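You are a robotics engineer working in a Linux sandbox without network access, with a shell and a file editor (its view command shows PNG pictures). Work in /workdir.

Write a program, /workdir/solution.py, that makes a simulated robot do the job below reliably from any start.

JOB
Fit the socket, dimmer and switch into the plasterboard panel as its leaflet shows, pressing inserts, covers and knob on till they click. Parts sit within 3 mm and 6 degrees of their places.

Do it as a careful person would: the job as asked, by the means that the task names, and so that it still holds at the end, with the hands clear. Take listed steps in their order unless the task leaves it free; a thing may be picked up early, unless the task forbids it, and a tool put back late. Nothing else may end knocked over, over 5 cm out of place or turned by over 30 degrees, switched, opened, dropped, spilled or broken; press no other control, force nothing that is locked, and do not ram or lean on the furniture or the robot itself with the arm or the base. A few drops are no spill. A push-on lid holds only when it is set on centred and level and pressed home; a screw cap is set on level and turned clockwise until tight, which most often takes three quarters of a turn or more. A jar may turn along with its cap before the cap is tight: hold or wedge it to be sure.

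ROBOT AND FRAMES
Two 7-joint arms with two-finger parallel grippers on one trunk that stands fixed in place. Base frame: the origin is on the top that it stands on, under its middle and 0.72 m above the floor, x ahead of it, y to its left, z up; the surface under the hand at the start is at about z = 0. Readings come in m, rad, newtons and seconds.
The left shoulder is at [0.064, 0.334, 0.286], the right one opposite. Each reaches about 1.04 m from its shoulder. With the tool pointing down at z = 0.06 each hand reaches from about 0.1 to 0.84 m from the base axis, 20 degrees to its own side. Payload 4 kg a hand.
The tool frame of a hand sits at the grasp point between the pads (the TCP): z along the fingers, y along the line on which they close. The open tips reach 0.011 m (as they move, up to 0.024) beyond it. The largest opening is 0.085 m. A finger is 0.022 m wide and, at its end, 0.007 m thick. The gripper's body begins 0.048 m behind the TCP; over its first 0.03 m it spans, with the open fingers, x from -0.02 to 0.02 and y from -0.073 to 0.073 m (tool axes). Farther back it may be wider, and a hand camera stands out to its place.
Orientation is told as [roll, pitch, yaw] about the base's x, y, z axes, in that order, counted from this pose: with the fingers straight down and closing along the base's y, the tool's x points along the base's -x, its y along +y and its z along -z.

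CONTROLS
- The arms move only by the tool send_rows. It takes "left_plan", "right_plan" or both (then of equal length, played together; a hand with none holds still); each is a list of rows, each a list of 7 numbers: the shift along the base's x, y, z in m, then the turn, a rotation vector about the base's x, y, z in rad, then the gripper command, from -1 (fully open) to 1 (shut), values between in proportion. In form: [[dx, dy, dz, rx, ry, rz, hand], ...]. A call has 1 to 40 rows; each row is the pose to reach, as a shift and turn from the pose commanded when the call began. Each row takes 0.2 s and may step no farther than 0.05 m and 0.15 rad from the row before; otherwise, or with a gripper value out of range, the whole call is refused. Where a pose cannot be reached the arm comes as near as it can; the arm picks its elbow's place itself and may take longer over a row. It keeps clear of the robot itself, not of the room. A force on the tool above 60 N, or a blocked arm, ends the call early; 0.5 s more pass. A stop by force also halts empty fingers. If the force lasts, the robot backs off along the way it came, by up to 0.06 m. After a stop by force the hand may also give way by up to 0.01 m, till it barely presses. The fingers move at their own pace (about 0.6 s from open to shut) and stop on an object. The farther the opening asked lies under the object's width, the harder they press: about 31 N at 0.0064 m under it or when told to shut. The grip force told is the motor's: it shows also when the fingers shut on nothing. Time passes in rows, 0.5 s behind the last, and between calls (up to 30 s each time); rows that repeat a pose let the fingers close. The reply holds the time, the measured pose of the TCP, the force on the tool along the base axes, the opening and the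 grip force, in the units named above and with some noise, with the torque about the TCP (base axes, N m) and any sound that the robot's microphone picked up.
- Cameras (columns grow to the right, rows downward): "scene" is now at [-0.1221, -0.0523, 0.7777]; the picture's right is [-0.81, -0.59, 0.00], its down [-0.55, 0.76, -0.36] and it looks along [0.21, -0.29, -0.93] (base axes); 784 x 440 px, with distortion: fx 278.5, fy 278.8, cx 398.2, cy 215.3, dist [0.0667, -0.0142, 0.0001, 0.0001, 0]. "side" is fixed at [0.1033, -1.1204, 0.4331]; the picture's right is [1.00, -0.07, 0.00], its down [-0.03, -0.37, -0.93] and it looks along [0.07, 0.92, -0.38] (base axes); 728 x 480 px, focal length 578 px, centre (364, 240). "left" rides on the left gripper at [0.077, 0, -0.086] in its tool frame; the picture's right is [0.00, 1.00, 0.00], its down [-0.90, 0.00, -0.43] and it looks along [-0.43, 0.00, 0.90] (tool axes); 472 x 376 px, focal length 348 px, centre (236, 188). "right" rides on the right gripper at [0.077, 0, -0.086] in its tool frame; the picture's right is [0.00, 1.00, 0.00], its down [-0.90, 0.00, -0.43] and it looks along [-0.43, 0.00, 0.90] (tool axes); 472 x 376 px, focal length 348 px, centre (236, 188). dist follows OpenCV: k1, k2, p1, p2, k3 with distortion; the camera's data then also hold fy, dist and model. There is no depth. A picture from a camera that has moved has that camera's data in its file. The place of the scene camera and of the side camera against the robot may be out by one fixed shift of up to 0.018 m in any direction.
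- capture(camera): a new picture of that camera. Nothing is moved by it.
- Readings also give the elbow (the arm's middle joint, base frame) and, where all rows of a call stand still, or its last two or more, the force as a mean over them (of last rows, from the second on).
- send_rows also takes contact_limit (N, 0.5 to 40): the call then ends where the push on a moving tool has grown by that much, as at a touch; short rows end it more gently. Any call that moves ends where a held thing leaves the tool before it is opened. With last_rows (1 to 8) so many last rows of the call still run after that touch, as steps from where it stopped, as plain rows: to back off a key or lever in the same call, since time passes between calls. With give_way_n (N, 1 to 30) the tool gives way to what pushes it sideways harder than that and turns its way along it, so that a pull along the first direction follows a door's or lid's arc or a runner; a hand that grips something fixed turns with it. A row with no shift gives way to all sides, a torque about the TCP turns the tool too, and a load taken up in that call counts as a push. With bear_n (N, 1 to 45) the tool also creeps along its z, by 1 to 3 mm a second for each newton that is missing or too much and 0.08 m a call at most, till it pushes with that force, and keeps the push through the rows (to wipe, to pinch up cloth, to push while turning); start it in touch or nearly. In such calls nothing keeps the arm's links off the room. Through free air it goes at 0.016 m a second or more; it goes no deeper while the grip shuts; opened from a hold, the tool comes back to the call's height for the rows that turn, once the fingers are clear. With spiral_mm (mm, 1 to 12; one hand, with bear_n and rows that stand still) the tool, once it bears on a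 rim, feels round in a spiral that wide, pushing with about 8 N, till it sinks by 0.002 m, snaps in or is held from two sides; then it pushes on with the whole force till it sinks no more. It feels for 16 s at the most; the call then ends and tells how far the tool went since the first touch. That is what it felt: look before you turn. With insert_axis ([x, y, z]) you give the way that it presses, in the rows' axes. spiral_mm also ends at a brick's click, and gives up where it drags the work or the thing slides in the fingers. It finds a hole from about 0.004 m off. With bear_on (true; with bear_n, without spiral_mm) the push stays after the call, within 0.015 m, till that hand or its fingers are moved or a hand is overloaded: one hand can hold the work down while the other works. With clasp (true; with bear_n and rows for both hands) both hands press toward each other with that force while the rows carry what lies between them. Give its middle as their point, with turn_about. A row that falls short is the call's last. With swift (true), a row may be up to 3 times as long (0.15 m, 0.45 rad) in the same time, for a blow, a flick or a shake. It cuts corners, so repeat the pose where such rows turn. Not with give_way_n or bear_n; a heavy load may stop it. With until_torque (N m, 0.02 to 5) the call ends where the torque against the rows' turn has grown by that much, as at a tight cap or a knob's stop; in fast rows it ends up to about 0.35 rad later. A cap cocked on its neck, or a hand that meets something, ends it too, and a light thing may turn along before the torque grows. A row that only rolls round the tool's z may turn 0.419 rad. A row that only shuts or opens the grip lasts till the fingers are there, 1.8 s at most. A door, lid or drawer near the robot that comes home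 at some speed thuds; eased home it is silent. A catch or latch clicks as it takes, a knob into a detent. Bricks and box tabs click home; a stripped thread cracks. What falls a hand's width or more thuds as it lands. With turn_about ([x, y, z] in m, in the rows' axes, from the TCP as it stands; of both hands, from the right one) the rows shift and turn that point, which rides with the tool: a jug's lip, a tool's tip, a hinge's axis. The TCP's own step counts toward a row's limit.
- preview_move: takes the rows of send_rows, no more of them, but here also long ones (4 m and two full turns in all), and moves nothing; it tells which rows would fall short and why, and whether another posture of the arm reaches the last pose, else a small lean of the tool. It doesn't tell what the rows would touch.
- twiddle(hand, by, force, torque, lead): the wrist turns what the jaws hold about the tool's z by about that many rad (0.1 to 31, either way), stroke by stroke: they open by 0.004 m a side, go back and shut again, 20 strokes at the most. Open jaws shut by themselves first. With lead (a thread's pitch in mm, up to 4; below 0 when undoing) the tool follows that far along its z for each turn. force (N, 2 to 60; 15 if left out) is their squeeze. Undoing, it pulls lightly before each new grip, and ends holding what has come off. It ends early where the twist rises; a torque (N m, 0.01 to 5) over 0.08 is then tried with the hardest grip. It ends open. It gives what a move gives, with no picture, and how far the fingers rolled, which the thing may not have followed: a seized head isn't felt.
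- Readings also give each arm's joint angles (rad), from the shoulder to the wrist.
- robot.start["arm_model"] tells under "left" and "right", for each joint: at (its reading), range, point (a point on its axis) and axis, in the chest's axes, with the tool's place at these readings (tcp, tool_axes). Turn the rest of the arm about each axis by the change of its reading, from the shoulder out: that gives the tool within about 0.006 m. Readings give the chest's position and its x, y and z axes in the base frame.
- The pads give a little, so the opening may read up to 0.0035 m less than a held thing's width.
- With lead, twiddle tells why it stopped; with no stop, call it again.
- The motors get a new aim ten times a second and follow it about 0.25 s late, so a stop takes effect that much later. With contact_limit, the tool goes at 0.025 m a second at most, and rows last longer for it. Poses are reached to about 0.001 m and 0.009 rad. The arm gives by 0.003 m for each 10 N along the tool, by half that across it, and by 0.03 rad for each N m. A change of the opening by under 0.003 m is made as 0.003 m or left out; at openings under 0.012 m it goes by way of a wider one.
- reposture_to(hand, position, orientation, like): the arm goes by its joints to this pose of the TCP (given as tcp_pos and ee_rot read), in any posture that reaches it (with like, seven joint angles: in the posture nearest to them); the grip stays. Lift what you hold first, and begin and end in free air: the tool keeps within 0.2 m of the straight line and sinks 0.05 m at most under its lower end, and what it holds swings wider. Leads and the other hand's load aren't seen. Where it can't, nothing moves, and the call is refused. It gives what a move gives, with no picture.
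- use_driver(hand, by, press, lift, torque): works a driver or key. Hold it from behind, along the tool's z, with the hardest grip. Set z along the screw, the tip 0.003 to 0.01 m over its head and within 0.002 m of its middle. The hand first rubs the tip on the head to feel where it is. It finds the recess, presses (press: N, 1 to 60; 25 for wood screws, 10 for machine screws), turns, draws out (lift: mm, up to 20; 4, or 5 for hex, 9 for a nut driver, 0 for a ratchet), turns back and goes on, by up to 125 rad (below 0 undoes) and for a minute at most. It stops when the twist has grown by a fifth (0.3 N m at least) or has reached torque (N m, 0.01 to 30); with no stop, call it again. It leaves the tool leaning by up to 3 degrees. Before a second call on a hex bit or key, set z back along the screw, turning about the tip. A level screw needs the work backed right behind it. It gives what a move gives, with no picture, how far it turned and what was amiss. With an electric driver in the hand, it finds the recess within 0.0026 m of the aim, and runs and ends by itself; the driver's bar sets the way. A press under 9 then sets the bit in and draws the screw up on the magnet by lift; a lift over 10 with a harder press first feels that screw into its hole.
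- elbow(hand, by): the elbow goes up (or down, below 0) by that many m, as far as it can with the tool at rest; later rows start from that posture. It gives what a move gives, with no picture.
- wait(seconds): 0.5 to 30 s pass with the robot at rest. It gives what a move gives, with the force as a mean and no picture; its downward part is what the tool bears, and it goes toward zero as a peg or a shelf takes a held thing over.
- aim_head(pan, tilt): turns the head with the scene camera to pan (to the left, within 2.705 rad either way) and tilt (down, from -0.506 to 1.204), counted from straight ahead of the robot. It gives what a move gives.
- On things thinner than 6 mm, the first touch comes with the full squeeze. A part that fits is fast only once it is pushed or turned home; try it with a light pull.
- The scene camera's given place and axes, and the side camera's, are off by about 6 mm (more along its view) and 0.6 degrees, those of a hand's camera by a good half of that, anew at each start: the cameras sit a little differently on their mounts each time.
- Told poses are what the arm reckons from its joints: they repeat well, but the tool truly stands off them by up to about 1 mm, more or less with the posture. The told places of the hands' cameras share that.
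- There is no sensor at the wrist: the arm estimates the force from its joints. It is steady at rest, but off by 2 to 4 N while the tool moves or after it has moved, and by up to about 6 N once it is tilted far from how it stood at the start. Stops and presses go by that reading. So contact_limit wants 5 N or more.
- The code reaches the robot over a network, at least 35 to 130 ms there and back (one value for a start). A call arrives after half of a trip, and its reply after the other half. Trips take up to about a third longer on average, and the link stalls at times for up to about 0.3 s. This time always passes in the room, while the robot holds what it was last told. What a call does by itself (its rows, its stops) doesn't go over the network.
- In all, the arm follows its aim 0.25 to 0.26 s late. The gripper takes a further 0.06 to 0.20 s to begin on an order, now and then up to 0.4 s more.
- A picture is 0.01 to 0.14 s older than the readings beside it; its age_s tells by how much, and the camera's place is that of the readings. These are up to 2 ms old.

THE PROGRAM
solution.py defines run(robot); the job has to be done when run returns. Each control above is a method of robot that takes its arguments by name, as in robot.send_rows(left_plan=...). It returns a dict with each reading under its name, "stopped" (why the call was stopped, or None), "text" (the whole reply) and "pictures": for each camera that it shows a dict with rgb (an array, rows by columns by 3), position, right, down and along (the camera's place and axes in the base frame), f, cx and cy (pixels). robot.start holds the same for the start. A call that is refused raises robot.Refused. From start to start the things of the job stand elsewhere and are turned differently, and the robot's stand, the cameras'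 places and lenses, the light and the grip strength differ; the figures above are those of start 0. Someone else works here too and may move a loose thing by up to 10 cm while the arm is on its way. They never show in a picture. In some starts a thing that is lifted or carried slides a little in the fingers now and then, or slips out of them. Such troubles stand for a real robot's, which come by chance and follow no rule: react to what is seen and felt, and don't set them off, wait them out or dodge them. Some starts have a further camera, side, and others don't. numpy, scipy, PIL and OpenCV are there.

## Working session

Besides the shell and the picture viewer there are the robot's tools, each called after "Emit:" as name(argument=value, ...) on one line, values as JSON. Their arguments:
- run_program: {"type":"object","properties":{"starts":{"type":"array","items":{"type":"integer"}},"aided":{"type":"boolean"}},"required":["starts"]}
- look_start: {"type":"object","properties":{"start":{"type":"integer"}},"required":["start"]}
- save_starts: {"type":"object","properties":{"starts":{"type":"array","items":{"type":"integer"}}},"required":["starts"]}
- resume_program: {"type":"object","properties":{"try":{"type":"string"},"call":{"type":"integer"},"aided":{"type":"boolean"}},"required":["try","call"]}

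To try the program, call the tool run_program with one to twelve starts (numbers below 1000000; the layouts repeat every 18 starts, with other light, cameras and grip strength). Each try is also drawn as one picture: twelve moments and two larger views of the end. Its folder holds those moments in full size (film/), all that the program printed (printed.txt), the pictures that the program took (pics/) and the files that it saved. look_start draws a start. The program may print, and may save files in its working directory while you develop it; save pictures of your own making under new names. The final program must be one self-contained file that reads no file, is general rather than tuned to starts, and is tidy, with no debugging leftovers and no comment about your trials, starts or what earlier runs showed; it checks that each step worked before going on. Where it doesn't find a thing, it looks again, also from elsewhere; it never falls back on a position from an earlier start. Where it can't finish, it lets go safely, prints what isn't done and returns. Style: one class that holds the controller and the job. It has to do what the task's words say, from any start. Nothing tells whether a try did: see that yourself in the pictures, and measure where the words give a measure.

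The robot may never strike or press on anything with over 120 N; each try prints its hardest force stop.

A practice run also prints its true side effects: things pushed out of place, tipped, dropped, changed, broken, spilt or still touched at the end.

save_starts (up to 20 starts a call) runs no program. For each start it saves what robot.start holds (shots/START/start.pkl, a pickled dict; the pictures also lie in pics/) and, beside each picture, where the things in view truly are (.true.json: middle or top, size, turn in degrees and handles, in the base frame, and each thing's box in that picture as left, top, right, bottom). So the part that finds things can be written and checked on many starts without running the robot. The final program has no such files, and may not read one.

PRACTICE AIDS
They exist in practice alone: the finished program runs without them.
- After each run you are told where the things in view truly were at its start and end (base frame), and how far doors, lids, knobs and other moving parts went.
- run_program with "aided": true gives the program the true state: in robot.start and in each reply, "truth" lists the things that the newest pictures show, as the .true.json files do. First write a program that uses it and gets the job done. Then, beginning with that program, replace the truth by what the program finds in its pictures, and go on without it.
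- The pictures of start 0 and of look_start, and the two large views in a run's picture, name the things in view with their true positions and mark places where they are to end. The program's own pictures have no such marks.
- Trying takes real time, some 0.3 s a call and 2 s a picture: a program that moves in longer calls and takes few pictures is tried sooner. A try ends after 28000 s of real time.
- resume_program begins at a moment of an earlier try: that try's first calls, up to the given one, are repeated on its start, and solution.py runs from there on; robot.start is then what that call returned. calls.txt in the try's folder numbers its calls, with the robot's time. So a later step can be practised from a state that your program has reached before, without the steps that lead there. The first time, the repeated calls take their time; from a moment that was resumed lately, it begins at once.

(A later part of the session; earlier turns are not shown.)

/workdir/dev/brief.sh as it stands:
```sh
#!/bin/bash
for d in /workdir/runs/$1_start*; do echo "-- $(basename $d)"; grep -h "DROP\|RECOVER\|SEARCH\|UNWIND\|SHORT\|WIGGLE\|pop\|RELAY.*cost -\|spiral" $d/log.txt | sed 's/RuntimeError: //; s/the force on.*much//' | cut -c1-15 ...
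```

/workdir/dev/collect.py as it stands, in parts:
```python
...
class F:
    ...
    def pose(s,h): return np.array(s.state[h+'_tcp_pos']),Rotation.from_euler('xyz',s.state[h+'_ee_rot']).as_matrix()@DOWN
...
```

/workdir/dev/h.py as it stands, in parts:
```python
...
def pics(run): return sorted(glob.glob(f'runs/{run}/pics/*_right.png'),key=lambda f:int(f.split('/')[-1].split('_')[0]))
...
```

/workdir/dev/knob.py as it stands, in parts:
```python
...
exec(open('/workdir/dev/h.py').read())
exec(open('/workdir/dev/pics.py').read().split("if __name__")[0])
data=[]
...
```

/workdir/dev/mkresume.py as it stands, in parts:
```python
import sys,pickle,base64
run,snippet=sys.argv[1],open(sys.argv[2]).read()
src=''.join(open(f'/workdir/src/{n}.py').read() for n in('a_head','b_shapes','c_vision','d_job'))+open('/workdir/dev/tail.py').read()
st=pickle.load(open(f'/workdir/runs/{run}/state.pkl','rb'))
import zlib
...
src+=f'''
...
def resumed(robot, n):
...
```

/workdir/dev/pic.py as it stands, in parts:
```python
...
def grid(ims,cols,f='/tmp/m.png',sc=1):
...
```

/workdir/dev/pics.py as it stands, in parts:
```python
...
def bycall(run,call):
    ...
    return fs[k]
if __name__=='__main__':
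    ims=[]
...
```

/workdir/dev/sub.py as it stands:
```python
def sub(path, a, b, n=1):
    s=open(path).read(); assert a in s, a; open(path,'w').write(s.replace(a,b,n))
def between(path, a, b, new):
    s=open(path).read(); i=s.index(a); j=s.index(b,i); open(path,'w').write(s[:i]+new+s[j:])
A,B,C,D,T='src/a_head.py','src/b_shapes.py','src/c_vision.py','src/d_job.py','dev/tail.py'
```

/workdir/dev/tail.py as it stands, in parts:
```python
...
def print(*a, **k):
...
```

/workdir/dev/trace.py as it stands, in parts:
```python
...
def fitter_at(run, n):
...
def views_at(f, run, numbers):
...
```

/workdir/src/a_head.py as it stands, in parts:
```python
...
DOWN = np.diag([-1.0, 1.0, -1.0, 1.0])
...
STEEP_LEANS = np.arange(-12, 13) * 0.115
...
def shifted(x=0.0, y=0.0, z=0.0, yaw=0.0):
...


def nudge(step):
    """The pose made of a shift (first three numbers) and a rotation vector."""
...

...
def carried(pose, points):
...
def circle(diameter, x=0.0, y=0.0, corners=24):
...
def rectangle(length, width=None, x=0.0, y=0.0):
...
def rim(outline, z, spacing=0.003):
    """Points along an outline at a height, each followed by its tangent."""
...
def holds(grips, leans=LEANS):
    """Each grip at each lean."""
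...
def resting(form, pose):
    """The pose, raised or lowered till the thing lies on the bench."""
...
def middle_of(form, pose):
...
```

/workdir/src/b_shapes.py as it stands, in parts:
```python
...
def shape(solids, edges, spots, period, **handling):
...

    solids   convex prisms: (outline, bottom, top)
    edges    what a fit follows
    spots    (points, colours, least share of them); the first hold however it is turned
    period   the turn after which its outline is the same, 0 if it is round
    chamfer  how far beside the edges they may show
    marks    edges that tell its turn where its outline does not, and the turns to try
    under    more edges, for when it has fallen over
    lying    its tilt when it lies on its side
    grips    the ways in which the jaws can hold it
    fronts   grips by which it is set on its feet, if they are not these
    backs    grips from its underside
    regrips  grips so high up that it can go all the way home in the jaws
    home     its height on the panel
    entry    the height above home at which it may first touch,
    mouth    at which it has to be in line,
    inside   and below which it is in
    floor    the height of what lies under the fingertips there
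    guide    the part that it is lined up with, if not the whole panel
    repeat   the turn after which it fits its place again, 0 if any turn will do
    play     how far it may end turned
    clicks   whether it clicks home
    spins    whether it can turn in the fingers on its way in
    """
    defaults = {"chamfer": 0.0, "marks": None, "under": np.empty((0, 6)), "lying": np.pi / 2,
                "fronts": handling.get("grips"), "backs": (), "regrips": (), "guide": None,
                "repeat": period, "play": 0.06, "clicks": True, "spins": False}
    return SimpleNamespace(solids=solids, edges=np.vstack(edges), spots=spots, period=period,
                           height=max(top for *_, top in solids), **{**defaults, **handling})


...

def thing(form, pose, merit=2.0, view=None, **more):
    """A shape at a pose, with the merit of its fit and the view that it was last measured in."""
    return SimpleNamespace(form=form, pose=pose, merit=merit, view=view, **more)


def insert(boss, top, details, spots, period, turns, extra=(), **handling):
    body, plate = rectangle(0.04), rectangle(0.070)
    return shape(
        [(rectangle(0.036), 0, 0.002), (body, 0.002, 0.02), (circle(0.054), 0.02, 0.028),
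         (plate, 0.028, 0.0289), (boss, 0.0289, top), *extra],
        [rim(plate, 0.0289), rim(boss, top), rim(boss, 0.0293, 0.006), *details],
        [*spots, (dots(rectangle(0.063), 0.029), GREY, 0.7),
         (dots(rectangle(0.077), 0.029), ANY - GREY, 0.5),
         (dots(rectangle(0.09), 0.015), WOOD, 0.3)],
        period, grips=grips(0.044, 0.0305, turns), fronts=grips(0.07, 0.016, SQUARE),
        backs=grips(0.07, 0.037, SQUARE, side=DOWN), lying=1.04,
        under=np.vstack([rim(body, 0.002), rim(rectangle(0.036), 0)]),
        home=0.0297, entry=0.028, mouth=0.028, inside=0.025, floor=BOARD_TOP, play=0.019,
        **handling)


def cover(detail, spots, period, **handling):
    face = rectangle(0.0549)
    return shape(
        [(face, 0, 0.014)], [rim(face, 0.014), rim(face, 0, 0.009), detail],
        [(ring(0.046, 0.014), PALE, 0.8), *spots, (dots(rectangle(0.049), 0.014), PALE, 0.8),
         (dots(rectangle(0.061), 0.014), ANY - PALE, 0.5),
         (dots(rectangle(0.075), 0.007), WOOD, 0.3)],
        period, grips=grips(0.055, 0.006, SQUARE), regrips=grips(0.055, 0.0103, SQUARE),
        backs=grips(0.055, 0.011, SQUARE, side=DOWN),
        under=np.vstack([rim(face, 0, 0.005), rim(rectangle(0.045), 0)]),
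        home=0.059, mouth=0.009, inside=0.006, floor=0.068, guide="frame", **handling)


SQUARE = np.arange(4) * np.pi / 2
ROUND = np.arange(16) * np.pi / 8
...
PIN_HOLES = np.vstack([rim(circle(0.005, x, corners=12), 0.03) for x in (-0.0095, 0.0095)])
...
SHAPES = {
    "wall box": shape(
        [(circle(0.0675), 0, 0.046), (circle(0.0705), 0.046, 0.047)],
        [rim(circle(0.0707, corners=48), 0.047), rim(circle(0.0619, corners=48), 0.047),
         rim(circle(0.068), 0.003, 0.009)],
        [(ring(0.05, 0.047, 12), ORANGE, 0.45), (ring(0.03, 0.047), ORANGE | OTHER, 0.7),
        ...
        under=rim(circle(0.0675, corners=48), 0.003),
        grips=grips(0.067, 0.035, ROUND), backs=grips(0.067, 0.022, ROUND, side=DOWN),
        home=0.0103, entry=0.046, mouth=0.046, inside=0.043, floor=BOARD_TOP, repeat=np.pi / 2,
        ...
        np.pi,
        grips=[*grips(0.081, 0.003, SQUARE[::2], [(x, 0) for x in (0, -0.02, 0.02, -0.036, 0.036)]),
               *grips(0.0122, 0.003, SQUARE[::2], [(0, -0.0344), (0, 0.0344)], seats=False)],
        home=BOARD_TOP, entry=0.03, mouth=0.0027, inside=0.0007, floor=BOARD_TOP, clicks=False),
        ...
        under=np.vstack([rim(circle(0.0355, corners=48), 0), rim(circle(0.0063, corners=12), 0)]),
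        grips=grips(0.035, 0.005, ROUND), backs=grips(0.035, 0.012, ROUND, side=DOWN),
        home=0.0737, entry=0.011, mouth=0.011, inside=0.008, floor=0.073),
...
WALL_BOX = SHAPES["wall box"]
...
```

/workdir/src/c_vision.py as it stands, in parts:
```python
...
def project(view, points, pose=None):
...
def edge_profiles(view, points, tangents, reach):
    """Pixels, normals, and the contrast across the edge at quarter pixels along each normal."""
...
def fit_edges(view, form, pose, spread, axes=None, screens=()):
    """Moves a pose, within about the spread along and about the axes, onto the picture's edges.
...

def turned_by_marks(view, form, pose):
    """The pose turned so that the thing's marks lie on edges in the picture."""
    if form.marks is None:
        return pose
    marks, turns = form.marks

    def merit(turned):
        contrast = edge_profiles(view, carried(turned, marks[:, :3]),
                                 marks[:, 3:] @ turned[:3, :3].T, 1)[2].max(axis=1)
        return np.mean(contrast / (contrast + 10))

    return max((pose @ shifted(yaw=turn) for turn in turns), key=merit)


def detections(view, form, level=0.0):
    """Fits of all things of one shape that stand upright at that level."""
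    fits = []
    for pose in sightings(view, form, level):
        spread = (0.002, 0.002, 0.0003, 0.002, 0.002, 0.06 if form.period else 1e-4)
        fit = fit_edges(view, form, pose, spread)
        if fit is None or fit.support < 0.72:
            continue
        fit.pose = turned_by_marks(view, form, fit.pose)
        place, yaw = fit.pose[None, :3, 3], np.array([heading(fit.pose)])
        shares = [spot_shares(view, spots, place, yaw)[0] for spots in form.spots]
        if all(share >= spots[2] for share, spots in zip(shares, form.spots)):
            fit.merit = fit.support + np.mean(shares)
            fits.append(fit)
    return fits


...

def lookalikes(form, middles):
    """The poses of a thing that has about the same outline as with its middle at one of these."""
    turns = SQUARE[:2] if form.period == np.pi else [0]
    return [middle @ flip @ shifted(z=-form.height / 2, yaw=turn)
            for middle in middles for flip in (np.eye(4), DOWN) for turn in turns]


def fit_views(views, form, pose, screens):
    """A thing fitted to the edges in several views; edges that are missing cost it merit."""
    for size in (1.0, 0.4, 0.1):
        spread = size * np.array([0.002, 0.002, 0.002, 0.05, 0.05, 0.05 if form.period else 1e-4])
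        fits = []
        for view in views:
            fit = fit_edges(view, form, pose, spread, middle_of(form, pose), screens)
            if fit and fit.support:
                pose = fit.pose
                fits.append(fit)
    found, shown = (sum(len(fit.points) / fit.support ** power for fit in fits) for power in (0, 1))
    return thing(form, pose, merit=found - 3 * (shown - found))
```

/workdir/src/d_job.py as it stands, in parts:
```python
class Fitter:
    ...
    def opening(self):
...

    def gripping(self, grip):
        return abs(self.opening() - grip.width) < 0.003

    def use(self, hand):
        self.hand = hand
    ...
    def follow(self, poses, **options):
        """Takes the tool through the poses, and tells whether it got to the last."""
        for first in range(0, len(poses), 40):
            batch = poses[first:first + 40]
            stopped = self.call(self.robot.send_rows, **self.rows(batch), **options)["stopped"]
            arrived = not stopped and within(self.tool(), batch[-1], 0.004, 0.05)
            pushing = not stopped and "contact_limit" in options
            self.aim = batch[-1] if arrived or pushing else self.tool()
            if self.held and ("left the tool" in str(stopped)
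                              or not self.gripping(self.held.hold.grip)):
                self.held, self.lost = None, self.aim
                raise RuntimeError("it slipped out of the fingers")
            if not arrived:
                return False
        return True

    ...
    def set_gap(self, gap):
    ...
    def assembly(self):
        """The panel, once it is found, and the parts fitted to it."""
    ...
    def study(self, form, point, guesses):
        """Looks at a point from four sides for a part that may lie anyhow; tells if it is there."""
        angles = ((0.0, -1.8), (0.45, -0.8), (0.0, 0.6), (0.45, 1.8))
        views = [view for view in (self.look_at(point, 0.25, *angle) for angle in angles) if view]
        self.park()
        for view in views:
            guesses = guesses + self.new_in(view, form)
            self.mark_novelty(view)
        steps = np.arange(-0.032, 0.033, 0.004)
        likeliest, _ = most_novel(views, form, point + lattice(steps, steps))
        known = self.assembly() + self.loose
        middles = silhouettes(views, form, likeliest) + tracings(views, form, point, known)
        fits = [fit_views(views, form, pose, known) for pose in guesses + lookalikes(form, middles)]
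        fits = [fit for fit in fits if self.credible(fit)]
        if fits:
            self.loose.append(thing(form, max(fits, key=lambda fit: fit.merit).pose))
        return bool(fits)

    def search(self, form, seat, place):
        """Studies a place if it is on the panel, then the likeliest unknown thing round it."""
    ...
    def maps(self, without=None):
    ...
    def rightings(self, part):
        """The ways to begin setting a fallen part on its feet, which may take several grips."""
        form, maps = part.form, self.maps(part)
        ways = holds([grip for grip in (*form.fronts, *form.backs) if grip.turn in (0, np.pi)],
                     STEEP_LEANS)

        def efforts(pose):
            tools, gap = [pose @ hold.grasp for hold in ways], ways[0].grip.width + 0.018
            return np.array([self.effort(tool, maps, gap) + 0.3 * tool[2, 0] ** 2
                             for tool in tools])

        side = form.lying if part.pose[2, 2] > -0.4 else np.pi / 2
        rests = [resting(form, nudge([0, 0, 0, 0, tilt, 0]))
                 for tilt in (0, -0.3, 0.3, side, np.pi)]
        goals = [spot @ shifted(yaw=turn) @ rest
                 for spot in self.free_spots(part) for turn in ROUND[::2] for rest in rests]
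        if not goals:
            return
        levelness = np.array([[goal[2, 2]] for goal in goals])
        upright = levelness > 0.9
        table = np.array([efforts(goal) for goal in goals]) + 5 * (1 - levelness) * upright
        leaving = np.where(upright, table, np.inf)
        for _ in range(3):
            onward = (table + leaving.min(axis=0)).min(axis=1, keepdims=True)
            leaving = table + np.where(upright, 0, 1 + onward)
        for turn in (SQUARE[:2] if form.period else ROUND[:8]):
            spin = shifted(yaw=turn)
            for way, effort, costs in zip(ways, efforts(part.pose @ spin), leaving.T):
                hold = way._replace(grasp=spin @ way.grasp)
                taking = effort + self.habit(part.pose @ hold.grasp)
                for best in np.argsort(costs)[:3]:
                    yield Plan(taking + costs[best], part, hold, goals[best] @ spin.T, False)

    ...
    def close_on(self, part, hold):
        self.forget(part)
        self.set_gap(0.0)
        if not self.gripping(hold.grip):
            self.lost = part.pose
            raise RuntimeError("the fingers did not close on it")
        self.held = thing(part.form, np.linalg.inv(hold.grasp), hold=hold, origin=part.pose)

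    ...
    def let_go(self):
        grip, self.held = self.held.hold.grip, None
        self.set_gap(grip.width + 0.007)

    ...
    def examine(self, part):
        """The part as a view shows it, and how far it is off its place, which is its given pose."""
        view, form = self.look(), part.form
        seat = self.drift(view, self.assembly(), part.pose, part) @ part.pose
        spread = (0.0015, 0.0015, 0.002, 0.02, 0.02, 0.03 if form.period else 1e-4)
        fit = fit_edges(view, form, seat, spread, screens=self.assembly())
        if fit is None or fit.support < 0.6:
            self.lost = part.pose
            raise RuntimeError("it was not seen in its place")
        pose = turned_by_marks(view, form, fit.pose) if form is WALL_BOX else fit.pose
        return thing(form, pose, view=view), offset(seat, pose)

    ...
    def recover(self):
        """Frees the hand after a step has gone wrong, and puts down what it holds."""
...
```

View /workdir/runs/050_start124/film.png

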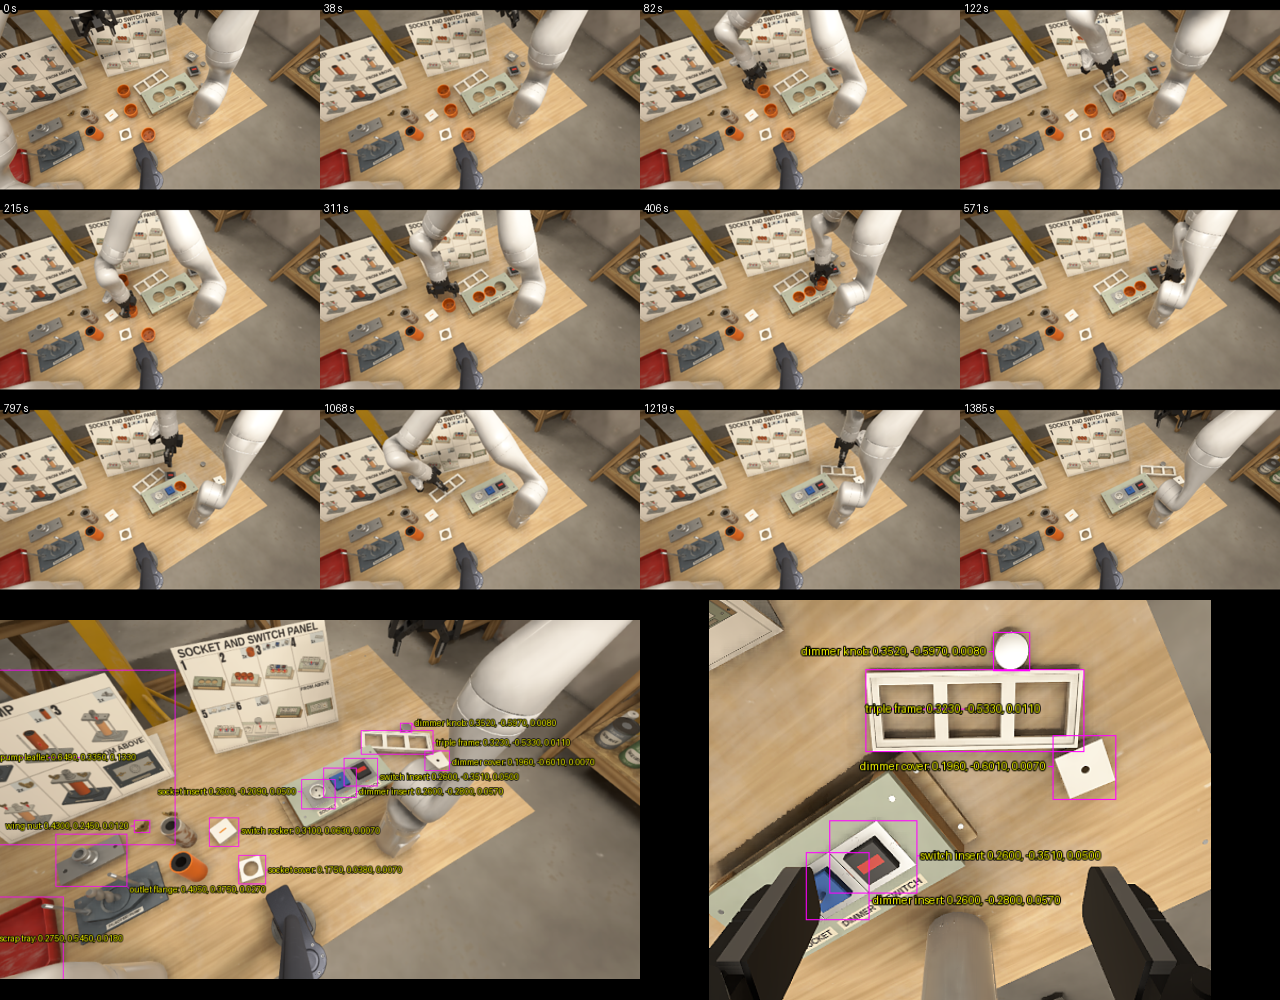

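```bash
cd /workdir; python - <<'EOF'
exec(open('dev/sub.py').read())
sub(D,'''            if self.held and ("left the tool" in str(stopped)
                              or not self.gripping(self.held.hold.grip)):''','''            if self.held and ("left the tool" in str(stopped)
                              or self.opening() < self.held.hold.grip.width / 2):''')
sub(D,'''    def gripping(self, grip):
        return abs(self.opening() - grip.width) < 0.003

''','')
sub(D,'''        if not self.gripping(hold.grip):''','''        if abs(self.opening() - hold.grip.width) > 0.003:''')
sub(D,'''        grip, self.held = self.held.hold.grip, None
        self.set_gap(grip.width + 0.007)''','''        self.held = None
        self.set_gap(self.opening() + 0.0075)''')
# marks
between(C,'def turned_by_marks(view, form, pose):','def detections(view','''def turned_by_marks(views, form, pose):
    """The pose turned so that the thing's marks lie on edges in the pictures."""
    if form.marks is None or pose[2, 2] < 0.7:
        return pose
    marks, turns = form.marks

    def merit(turned):
        points, tangents = carried(turned, marks[:, :3]), marks[:, 3:] @ turned[:3, :3].T
        contrast = np.max([edge_profiles(view, points, tangents, 1)[2] for view in views], axis=2)
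        return np.mean(contrast / (contrast + 10))

    return max((pose @ shifted(yaw=turn) for turn in turns), key=merit)


''')
sub(C,'turned_by_marks(view, form, fit.pose)','turned_by_marks([view], form, fit.pose)')
sub(D,'''        pose = turned_by_marks(view, form, fit.pose) if form is WALL_BOX else fit.pose
''','''        pose = turned_by_marks([view], form, fit.pose)
''')
sub(D,'''            self.loose.append(thing(form, max(fits, key=lambda fit: fit.merit).pose))
''','''            best = max(fits, key=lambda fit: fit.merit)
            self.loose.append(thing(form, turned_by_marks(views, form, best.pose)))
''')
# righting about x
sub(C,'nudge([0, 0, 0, 0, tilt, 0]))','nudge([0, 0, 0, tilt, 0, 0]))')
sub(D,'''        form, maps = part.form, self.maps(part)
        ways = holds([grip for grip in (*form.fronts, *form.backs) if grip.turn in (0, np.pi)],
                     STEEP_LEANS)
''','''        form, maps = part.form, self.maps(part)
        ways = holds(form.tilters, STEEP_LEANS)
''')
sub(D,'''        rests = [resting(form, nudge([0, 0, 0, 0, tilt, 0]))''','''        rests = [resting(form, nudge([0, 0, 0, tilt, 0, 0]))''')
sub(D,'''        for turn in (SQUARE[:2] if form.period else ROUND[:8]):''','''        for turn in form.alike:''')
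sub(B,'''    lying    its tilt when it lies on its side
''','''    alike    the turns, short of half a circle, after which its body is the same
    lying    its tilt about its x when it lies on its side
''')
sub(B,'''    fronts   grips by which it is set on its feet, if they are not these
    backs    grips from its underside
''','''    tilters  grips from above and below, along its x, by which it is set on its feet
''')
sub(B,'''"fronts": handling.get("grips"), "backs": (), "regrips": (), "guide": None,''','''"alike": SQUARE[:2] if period else ROUND[:8], "regrips": (), "guide": None,''')
sub(B,'''def thing(form, pose, merit''','''def tilters(width, from_above, from_below, places=((0, 0),)):
    return [*grips(width, from_above, SQUARE[1::2], places),
            *grips(width, from_below, SQUARE[1::2], places, side=DOWN)]


def thing(form, pose, merit''')
sub(B,'''        period, grips=grips(0.044, 0.0305, turns), fronts=grips(0.07, 0.016, SQUARE),
        backs=grips(0.07, 0.037, SQUARE, side=DOWN), lying=1.04,
''','''        period, grips=grips(0.044, 0.0305, turns), tilters=tilters(0.07, 0.016, 0.037), lying=1.04,
''')
sub(B,'''        backs=grips(0.055, 0.011, SQUARE, side=DOWN),
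''','''        tilters=tilters(0.055, 0.006, 0.011),
''')
sub(B,'''backs=grips(0.067, 0.022, ROUND, side=DOWN),''','''tilters=tilters(0.067, 0.035, 0.022),''')
sub(B,'''backs=grips(0.035, 0.012, ROUND, side=DOWN),''','''tilters=tilters(0.035, 0.005, 0.012),''')
sub(B,'''        np.pi,
        grips=[*grips(0.081''','''        np.pi, alike=[0.0], tilters=tilters(0.0144, 0.003, 0.009, [(-0.0355, 0), (0.0355, 0)]),
        under=np.vstack([rim(rectangle(0.223, 0.081), 0), rim(rectangle(0.213, 0.071), 0)]),
        grips=[*grips(0.081''')
between(C,'def lookalikes(form, middles):','def fit_views(','''def lookalikes(form, middles):
    """The poses of a thing that has about the same outline as with its middle at one of these."""
    turns = form.alike if form.period == np.pi else [0]
    return [middle @ flip @ shifted(z=-form.height / 2, yaw=turn)
            for middle in middles for flip in (np.eye(4), DOWN) for turn in turns]


''')
EOF
cat > /tmp/a.py <<'EOF'
exec(open('/workdir/dev/trace.py').read())
exec(open('/workdir/dev/pics.py').read().split("if __name__")[0].split("\n",2)[2])
run='050_start124'; f=fitter_at(run,6); form=SHAPES['frame']
nums=[int(bycall(run,c).split('/')[-1][:-10]) for c in (587,590,593,596)]
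views=views_at(f,run,nums)
best=None
for a,b in ((0.213,0.071),(0.215,0.073),(0.217,0.075),(0.2145,0.0725),(0.2135,0.0715)):
    form.under=np.vstack([rim(rectangle(0.223, 0.081), 0), rim(rectangle(a,b), 0)])
    qs=[fit_views(views,form,shifted(.323,-.533,.011,np.radians(56))@nudge([0,0,0,t,0,0])@DOWN@shifted(z=-.006),[]) for t in (-.12,0,.12)]
    q=max(qs,key=lambda q:q.merit); print(a,b,q.merit,middle_of(form,q.pose)[:3,3]*1000,np.arccos(q.pose[2,2]))
    if best is None or q.merit>best[0].merit: best=q,form.under
ims=[]
for v in views:
    im=cv2.resize(v.rgb,None,fx=2,fy=2,interpolation=cv2.INTER_CUBIC)
    for p in project(v,carried(best[0].pose,best[1][:,:3])): cv2.circle(im,tuple(np.int32((p+0.5)*2)),1,(0,0,255),-1)
    ims.append(im[:560])
grid(ims,2,sc=0.8)
# marks in inspection pictures
import re,os
for d in sorted(glob.glob('runs/04[36]_*')):
    run=os.path.basename(d); log=open(d+'/log.txt').read(); m=re.search(r"== \('socket insert', 0\) None t=\d+ #(\d+)",log)
    if not m: continue
    f=fitter_at(run,4); v=views_at(f,run,[int(bycall(run,int(m[1])).split('/')[-1].split('_')[0])])[0]; part=f.fitted[-1]
    fit=fit_edges(v,part.form,part.pose,(0.0015, 0.0015, 0.002, 0.02, 0.02, 0.03),screens=f.assembly()[:-1]); out=[]
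    for t in (0,np.pi/2):
        P=fit.pose@shifted(yaw=t); c=edge_profiles(v,carried(P,PIN_HOLES[:,:3]),PIN_HOLES[:,3:]@P[:3,:3].T,1)[2].max(1); out.append('%.2f'%np.mean(c/(c+10)))
    print('/'.join(out),end='  ')
EOF
python /tmp/a.py
```

```text
0.213 0.071 171.0 [ 322.6  -533.61   11.37] 3.0123184562925642
0.215 0.073 1072.0 [ 322.56 -533.5    10.99] 3.01515563104116
0.217 0.075 -1014.0 [ 322.64 -533.62   10.94] 3.005893061241821
0.2145 0.0725 1128.0 [ 322.52 -533.49   11.33] 3.017704138004377
0.2135 0.0715 242.0 [ 322.59 -533.53   11.61] 3.013996561383158
0.91/0.28  0.91/0.33  0.90/0.24  0.93/0.25  0.92/0.23  0.91/0.33  0.91/0.24  0.89/0.24  0.90/0.27  0.86/0.25  0.91/0.26  0.91/0.26  0.91/0.26  0.86/0.28  0.89/0.25  0.87/0.26  0.89/0.25  0.91/0.23  0.89/0.28  0.92/0.26  0.88/0.23  0.90/0.29  0.87/0.23  
```

View /tmp/m.png

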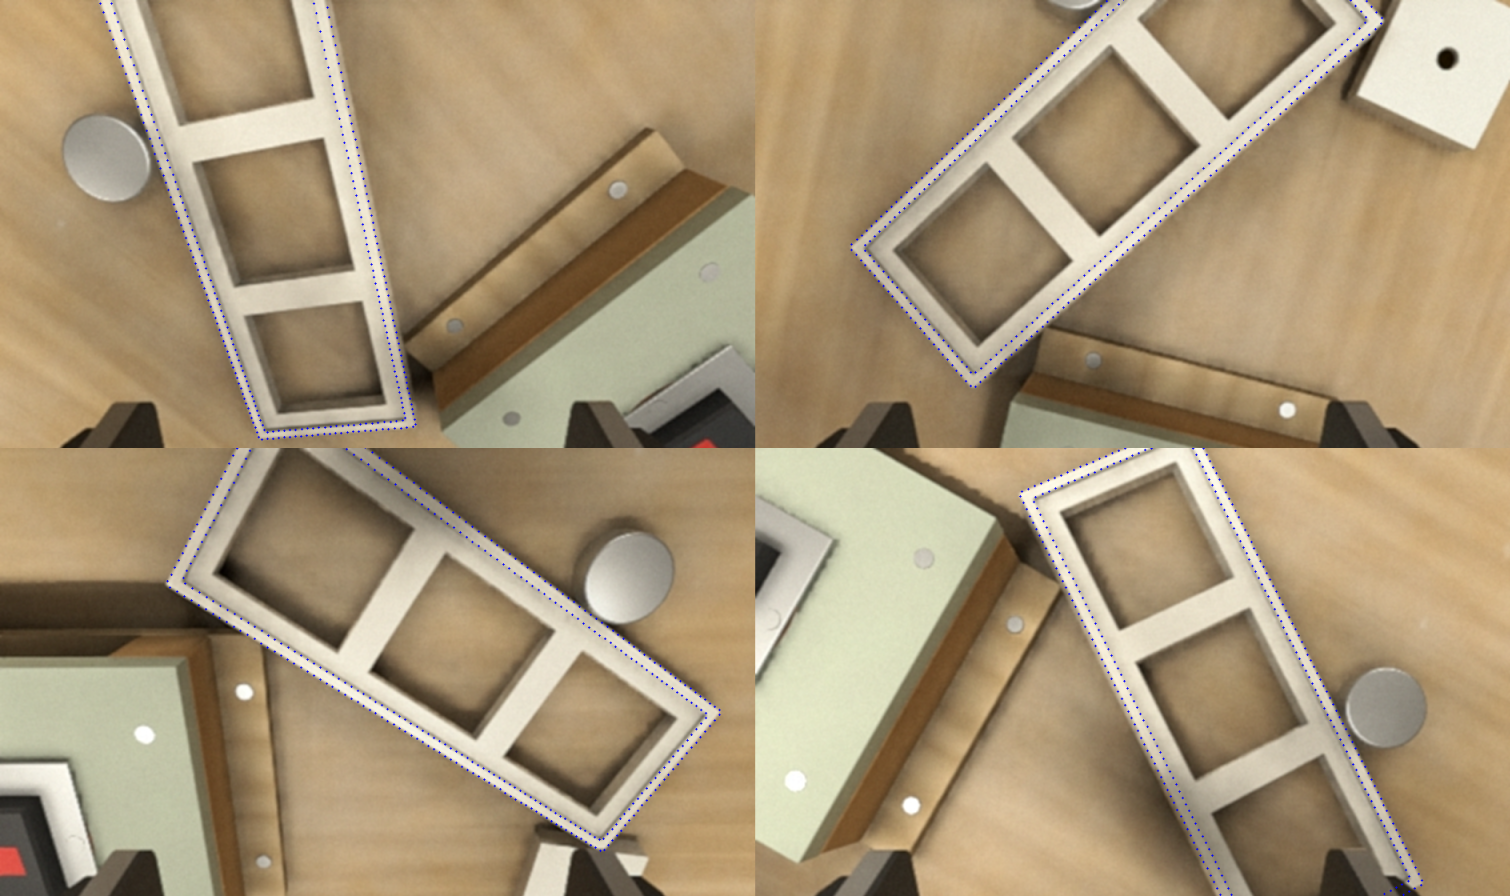

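```bash
cd /workdir; sed -i 's/rim(rectangle(0.213, 0.071), 0)/rim(rectangle(0.2147, 0.0727), 0)/' src/b_shapes.py
cat > /tmp/snip.py <<'EOF'
ATTEMPTS = 8
def run(robot):
    s = resumed(robot, 6); s.loose = [p for p in s.loose if p.form is not SHAPES["frame"]]
    s.lost = shifted(0.39, -0.3); s.recover()
    s.fit("frame", 1)
EOF
python dev/mkresume.py 050_start124 /tmp/snip.py
```

```text
(no output)
```

Emit:
resume_program(try="050_start124", call=597)

```text
start 124: the program ran to its end; ended at 2163 s after 344 calls; force stops 0; side effects: none; picture: runs/051_start124/film.png
truly, at the start (base frame, m): wall box middle [0.108, -0.063, 0.024], turned -84.0 degrees; wall box middle [0.274, -0.042, 0.024], turned -107.0 degrees; wall box middle [0.408, -0.056, 0.024], turned -81.0 degrees; triple frame middle [0.402, -0.233, 0.006], turned -82.0 degrees; socket insert middle [0.434, -0.559, 0.02], turned -73.0 degrees; dimmer insert middle [0.181, -0.495, 0.028], turned -118.0 degrees; switch insert middle [0.329, -0.503, 0.02], turned -104.0 degrees; socket cover middle [0.175, 0.038, 0.007], turned -101.0 degrees; dimmer cover middle [0.196, -0.601, 0.007], turned -99.0 degrees; switch rocker middle [0.31, 0.063, 0.007], turned -78.0 degrees; dimmer knob middle [0.352, -0.597, 0.008], turned -116.0 degrees; panel leaflet middle [0.628, -0.233, 0.133], turned -100.0 degrees; worn stator middle [0.34, 0.155, 0.05], turned -90.0 degrees; wing nut middle [0.43, 0.17, 0.012], turned -120.0 degrees; new stator middle [0.24, 0.16, 0.05], turned -90.0 degrees
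truly, at the end (base frame, m): wall box middle [0.259, -0.28, 0.034], turned -89.0 degrees; wall box middle [0.26, -0.209, 0.034], turned -90.0 degrees; wall box middle [0.259, -0.351, 0.034], turned 92.0 degrees; triple frame middle [0.26, -0.28, 0.062], turned -90.0 degrees; socket insert middle [0.26, -0.209, 0.05], turned 0.0 degrees; dimmer insert middle [0.26, -0.28, 0.057], turned -90.0 degrees; switch insert middle [0.26, -0.351, 0.05], turned -90.0 degrees; socket cover middle [0.175, 0.038, 0.007], turned -101.0 degrees; dimmer cover middle [0.196, -0.601, 0.007], turned -99.0 degrees; switch rocker middle [0.31, 0.063, 0.007], turned -78.0 degrees; dimmer knob middle [0.352, -0.597, 0.008], turned -116.0 degrees; scrap tray middle [0.275, 0.545, 0.018], turned -90.0 degrees; outlet flange middle [0.405, 0.375, 0.027], turned -87.0 degrees; panel leaflet middle [0.645, -0.231, 0.133], turned -97.0 degrees; pump leaflet middle [0.649, 0.335, 0.133], turned -90.0 degrees; wing nut middle [0.43, 0.245, 0.012], turned -70.0 degrees
frame: the arm did not get there
frame: the arm did not get there
```

```bash
cd /workdir; grep -v "travel\|unwind" runs/051_start124/log.txt | sed 's/the force on.*much//' | cut -c1-190
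```

```text
  RECOVER #0 pic 0  w 0.0852 [ 340.4 -522.2  326.3] 145.5 sup 0.00 []
== start ('frame', 1)
  SEARCH frame [ 283.  -582.7    6. ] #22-37 [('[ 323.2 -534.1   17.3] -123.7', 'tilt 3.02')] merits [(1385, 3.0), (1385, 3.0), (1385, 3.0), (1381, 3.0)]
  plan frame [ 323.2 -534.1   17.3] -123.7 cost 2.92 turn 90 lean 0.00 ('RELAY', '[419.9  -3.   12. ] -168.7')
  measure True [-0.2  0.3 -0.5] [ 8. 12.  2.] sup 0.95
  plan frame [ 323.  -533.7   16.8] -123.7 cost 2.62 turn 90 lean 0.00 ('RELAY', '[419.9  -3.   12. ] -168.7')
  measure True [ 0.1 -0.2  0.1] [ 3. -3. -3.] sup 0.91
  measure True [0.1 0.2 0.2] [-4.  0.  3.] sup 0.79
   #56 t=1370 {'contact_limit': 7} z=27.1 tip=2.5 F [-0.4, -1.2, 1.5] w 0.0144  
  SEARCH frame [420.5  -2.2   5.8] #62-75 [('[420.2  -2.4  11.9] 11.4', 'tilt 3.14')] merits [(1219, 3.1), (1215, 3.1), (1211, 3.1), (1211, 3.1)]
  plan frame [420.2  -2.4  11.9] 11.4 cost 3.14 turn -90 lean 0.00 ('RELAY', '[ 500.8 -547.7   12. ] 101.4')
  measure True [-0.3 -0.  -0.2] [-9. -4. -3.] sup 0.85
  plan frame [419.9  -2.4  11.7] 11.3 cost 2.85 turn -90 lean 0.12 ('RELAY', '[ 500.8 -547.7   12. ] 101.3')
  measure True [-0.2 -0.1 -0.2] [ 6. -4.  2.] sup 0.89
  measure True [ 0.2 -0.   0. ] [ 1.  5. -1.] sup 0.81
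  SEARCH frame [ 501.  -547.3    5.8] #99-112 [('[ 500.9 -547.4   11.7] 100.9', 'tilt 3.14')] merits [(1165, 3.1), (1165, 3.1), (1161, 3.1), (1161, 3.1)]
  plan frame [ 500.9 -547.4   11.7] 100.9 cost 1.67 turn -90 lean 0.69 ('RELAY', '[ 419.  -263.4   40.5] -169.1')
  measure True [ 0.4  0.1 -0.6] [  4. -14.   1.] sup 0.88
  plan frame [ 501.3 -547.4   11.2] 100.9 cost 1.37 turn -90 lean 0.69 ('RELAY', '[ 419.  -263.4   40.5] -169.1')
  measure True [-0.2 -0.2  0.1] [2. 3. 1.] sup 0.96
  measure True [-0.1 -0.   0.2] [-2.  5. -1.] sup 0.94
   SHORT [-3.7  0.1 -6.5] [-13.  -7.   7.] [0.42, -0.47, -0.0, -0.91, -0.88, 0.0] [-0.866, 0.913, -0.579, 1.93, -0.351, 0.946, -0.742] F [4.3, -2.3, 22.9]  allow a turn about the tool's z of
   SHORT [3.5 0.6 5.9] [13.  6. -4.] [0.42, -0.48, 0.24, -0.91, -0.9, 0.0] [-0.988, 0.461, -0.731, 1.724, -0.476, 1.501, -0.995] F [-2.4, 0.3, 4.5] ] | right joints allow a turn about the to
   SHORT [-3.2  0.3 -6.1] [-14.   1.  -4.] [0.42, -0.47, -0.0, -0.91, -0.88, 0.0] [-0.494, 0.808, -0.021, 1.944, -0.717, 1.154, -0.337] F [3.8, -1.9, 21.4]  allow a turn about the tool's z o
  RECOVER #127 pic 29 held w 0.0168 [ 390.6 -287.1   92.2] 101.2 sup 0.94 ['frame: the arm did not get there']
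   SHORT [ 3.  -0.1  5.6] [12.  4. -1.] [0.42, -0.48, 0.07, -0.9, -0.89, -0.0] [-0.483, 0.654, -0.009, 1.941, -0.682, 1.269, -0.438] F [-2.2, -1.5, 3.7] ] | right joints allow a turn about t
   #130 t=1603 {'contact_limit': 7} z=31.8 tip=5.9 F [-0.3, -2.5, 2.8] w 0.0149  
  SEARCH frame [ 500.3 -548.1    5.8] #137-150 [('[ 500.4 -548.2   12. ] 95.4', 'tilt 3.14')] merits [(1249, 3.1), (1249, 3.1), (1249, 3.1), (1245, 3.1)]
  plan frame [ 500.4 -548.2   12. ] 95.4 cost 1.67 turn -90 lean 0.81 ('RELAY', '[ 419.9 -280.2   40.5] -174.6')
  measure True [ 0.7 -0.1 -0.6] [ 7. -3.  2.] sup 0.96
  plan frame [ 501.1 -548.4   11.3] 95.5 cost 1.37 turn -90 lean 0.81 ('RELAY', '[ 419.9 -280.2   40.5] -174.5')
  measure True [-0.4  0.   0. ] [-2. -3. -0.] sup 0.90
  measure True [-0.2 -0.   0.1] [ 0. -3. -0.] sup 0.94
   SHORT [-3.6  0.8 -5.3] [-9. -4.  8.] [0.39, -0.49, 0.03, -0.99, -0.77, 0.0] [-0.908, 0.822, -0.607, 2.018, -0.335, 0.82, -0.826] F [5.4, 0.5, 21.7]  allow a turn about the tool's z of: [2
   SHORT [ 4.1 -0.7  5.6] [12.  4. -4.] [0.4, -0.49, 0.27, -0.99, -0.78, 0.0] [-1.033, 0.356, -0.73, 1.759, -0.463, 1.454, -1.044] F [-2.5, -1.9, 3.5] ] | right joints allow a turn about the
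   SHORT [-2.8 -0.1 -3.2] [-9. -2.  1.] [0.39, -0.49, 0.03, -0.99, -0.77, 0.0] [-0.529, 0.719, -0.056, 2.035, -0.719, 1.007, -0.41] F [6.4, 0.9, 14.7]  allow a turn about the tool's z of: [2
  RECOVER #171 pic 37 held w 0.0163 [ 388.9 -299.4   91.4] 95.5 sup 0.94 ['frame: the arm did not get there']
   SHORT [2.6 0.2 3.6] [ 7.  4. -6.] [0.4, -0.49, 0.1, -0.99, -0.78, 0.0] [-0.517, 0.557, -0.037, 2.011, -0.667, 1.152, -0.527] F [-0.9, -1.0, 2.7] 3] | right joints allow a turn about the t
   #174 t=1734 {'contact_limit': 7} z=29.7 tip=4.9 F [1.4, 0.4, 1.9] w 0.0151  
  SEARCH frame [ 495.2 -548.9    5.9] #181-194 [('[ 495.3 -549.    11.9] -90.2', 'tilt 3.14')] merits [(1295, 3.1), (1291, 3.1), (1291, 3.1), (1291, 3.1)]
  plan frame [ 495.3 -549.    11.9] -90.2 cost 2.69 turn 90 lean 0.00 ('RELAY', '[ 423.4 -427.4   12. ] -135.2')
  measure True [-0.5 -0.2 -0.9] [ 1. 13.  0.] sup 0.98
  plan frame [ 494.8 -549.2   11. ] -90.2 cost 2.39 turn 90 lean 0.00 ('RELAY', '[ 423.4 -427.4   12. ] -135.2')
  measure True [-0.  -1.  -0.2] [10.  6. -4.] sup 0.97
  measure True [-0.3  1.1 -0.2] [-19.  -2.   7.] sup 0.88
  SEARCH frame [ 423.3 -428.     5.8] #218-231 [('[ 423.7 -428.    12. ] -135.2', 'tilt 3.14')] merits [(1157, 3.1), (1157, 3.1), (1157, 3.1), (1153, 3.1)]
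  plan frame [ 423.7 -428.    12. ] -135.2 cost 1.78 turn 90 lean -0.81 ('RELAY', '[ 483.3 -587.6   40.5] 89.8')
  measure True [-0.4  0.8  0.1] [-5. -4.  3.] sup 0.79
  plan frame [ 423.3 -427.1   12.1] -135.0 cost 1.48 turn 90 lean -0.81 ('RELAY', '[ 483.3 -587.6   40.5] 90.0')
  measure True [-3.3  0.3 -0.7] [ 5.  3. -5.] sup 0.83
  measure True [-1.5  0.5 -0.4] [-5. -1. 15.] sup 0.89
   SHORT [  60.2 -159.3 -215.3] [ -619. -1483.   612.] [0.35, -0.99, 0.03, 0.99, 0.77, -0.0] [-0.806, 0.808, -0.618, 1.094, 0.009, 2.054, -0.599] F [-2.8, -0.7, 5.9] ) | right joints allow a
   SHORT [ 0.2  0.  24.6] [6. 9. 9.] [0.58, -0.53, 0.26, -0.26, -0.81, -0.0] [-0.84, 0.817, -0.693, 1.096, 0.037, 2.047, -0.644] F [-4.4, 0.6, 3.6] ) | right joints allow a turn about the to
  SEARCH frame [ 501.1 -572.2    6. ] #274-287 [('[ 482.4 -587.5   40.1] -72.3', 'tilt 1.57')] merits [(710, 1.6), (702, 1.6), (702, 1.6), (686, 1.6)]
  plan frame [ 482.4 -587.5   40.1] -72.3 cost 0.45 turn 90 lean 1.04 ('RELAY', '[459.8  -5.1  12. ] 152.7')
  measure True [-0.3 -0.4  0.4] [ 1.  3. -1.] sup 0.96
  plan frame [ 482.1 -587.9   40.5] -89.7 cost 0.16 turn 90 lean 1.04 ('RELAY', '[ 483.3 -587.6   12. ] 90.3')
  measure True [ 0.3 -0.1  0.1] [ 1. 11.  1.] sup 0.88
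  measure True [0.  0.1 0.1] [-0.  2.  1.] sup 0.93
  SEARCH frame [ 484.2 -587.8    5.8] #308-321 [('[ 484.2 -587.8   -0.2] 90.0', 'tilt 0.00')] merits [(1245, 0.0), (1245, 0.0), (1245, 0.0), (1245, 0.0)]
  plan frame [ 484.2 -587.8   -0.2] 90.0 cost 0.62 turn 180 lean -0.35 final
  plan frame [ 484.1 -588.    -0.2] 90.1 cost 0.32 turn 180 lean -0.35 final
  measure True [-0.1 -0.1  0.1] [-1.  0. -0.] sup 0.99
  measure True [0.2 0.1 0. ] [ 0. -0.  0.] sup 0.96
  held  [-0.5 -0.  -0.2] [ 6. -1.  4.] sup 0.88 top 0.12
  drift 7 [-0.2 -0.1  0.2] [-0.  0.  0.] sup 0.87 n 318
   #340 t=2158 {'contact_limit': 7} z=74.6 tip=59.4 F [-0.9, 0.7, 1.4] w 0.0811  
  lower_in True [ 0.3  0.5 -0. ] [1. 2. 0.]
  drift 7 [-0.1 -0.4 -0.2] [ 1. -0.  0.] sup 0.91 n 363
  inspect [ 0.6  0.5 -0. ] [-0. -0. -1.] sup 1.00 n 251
== ('frame', 1) None t=2162 #344
```

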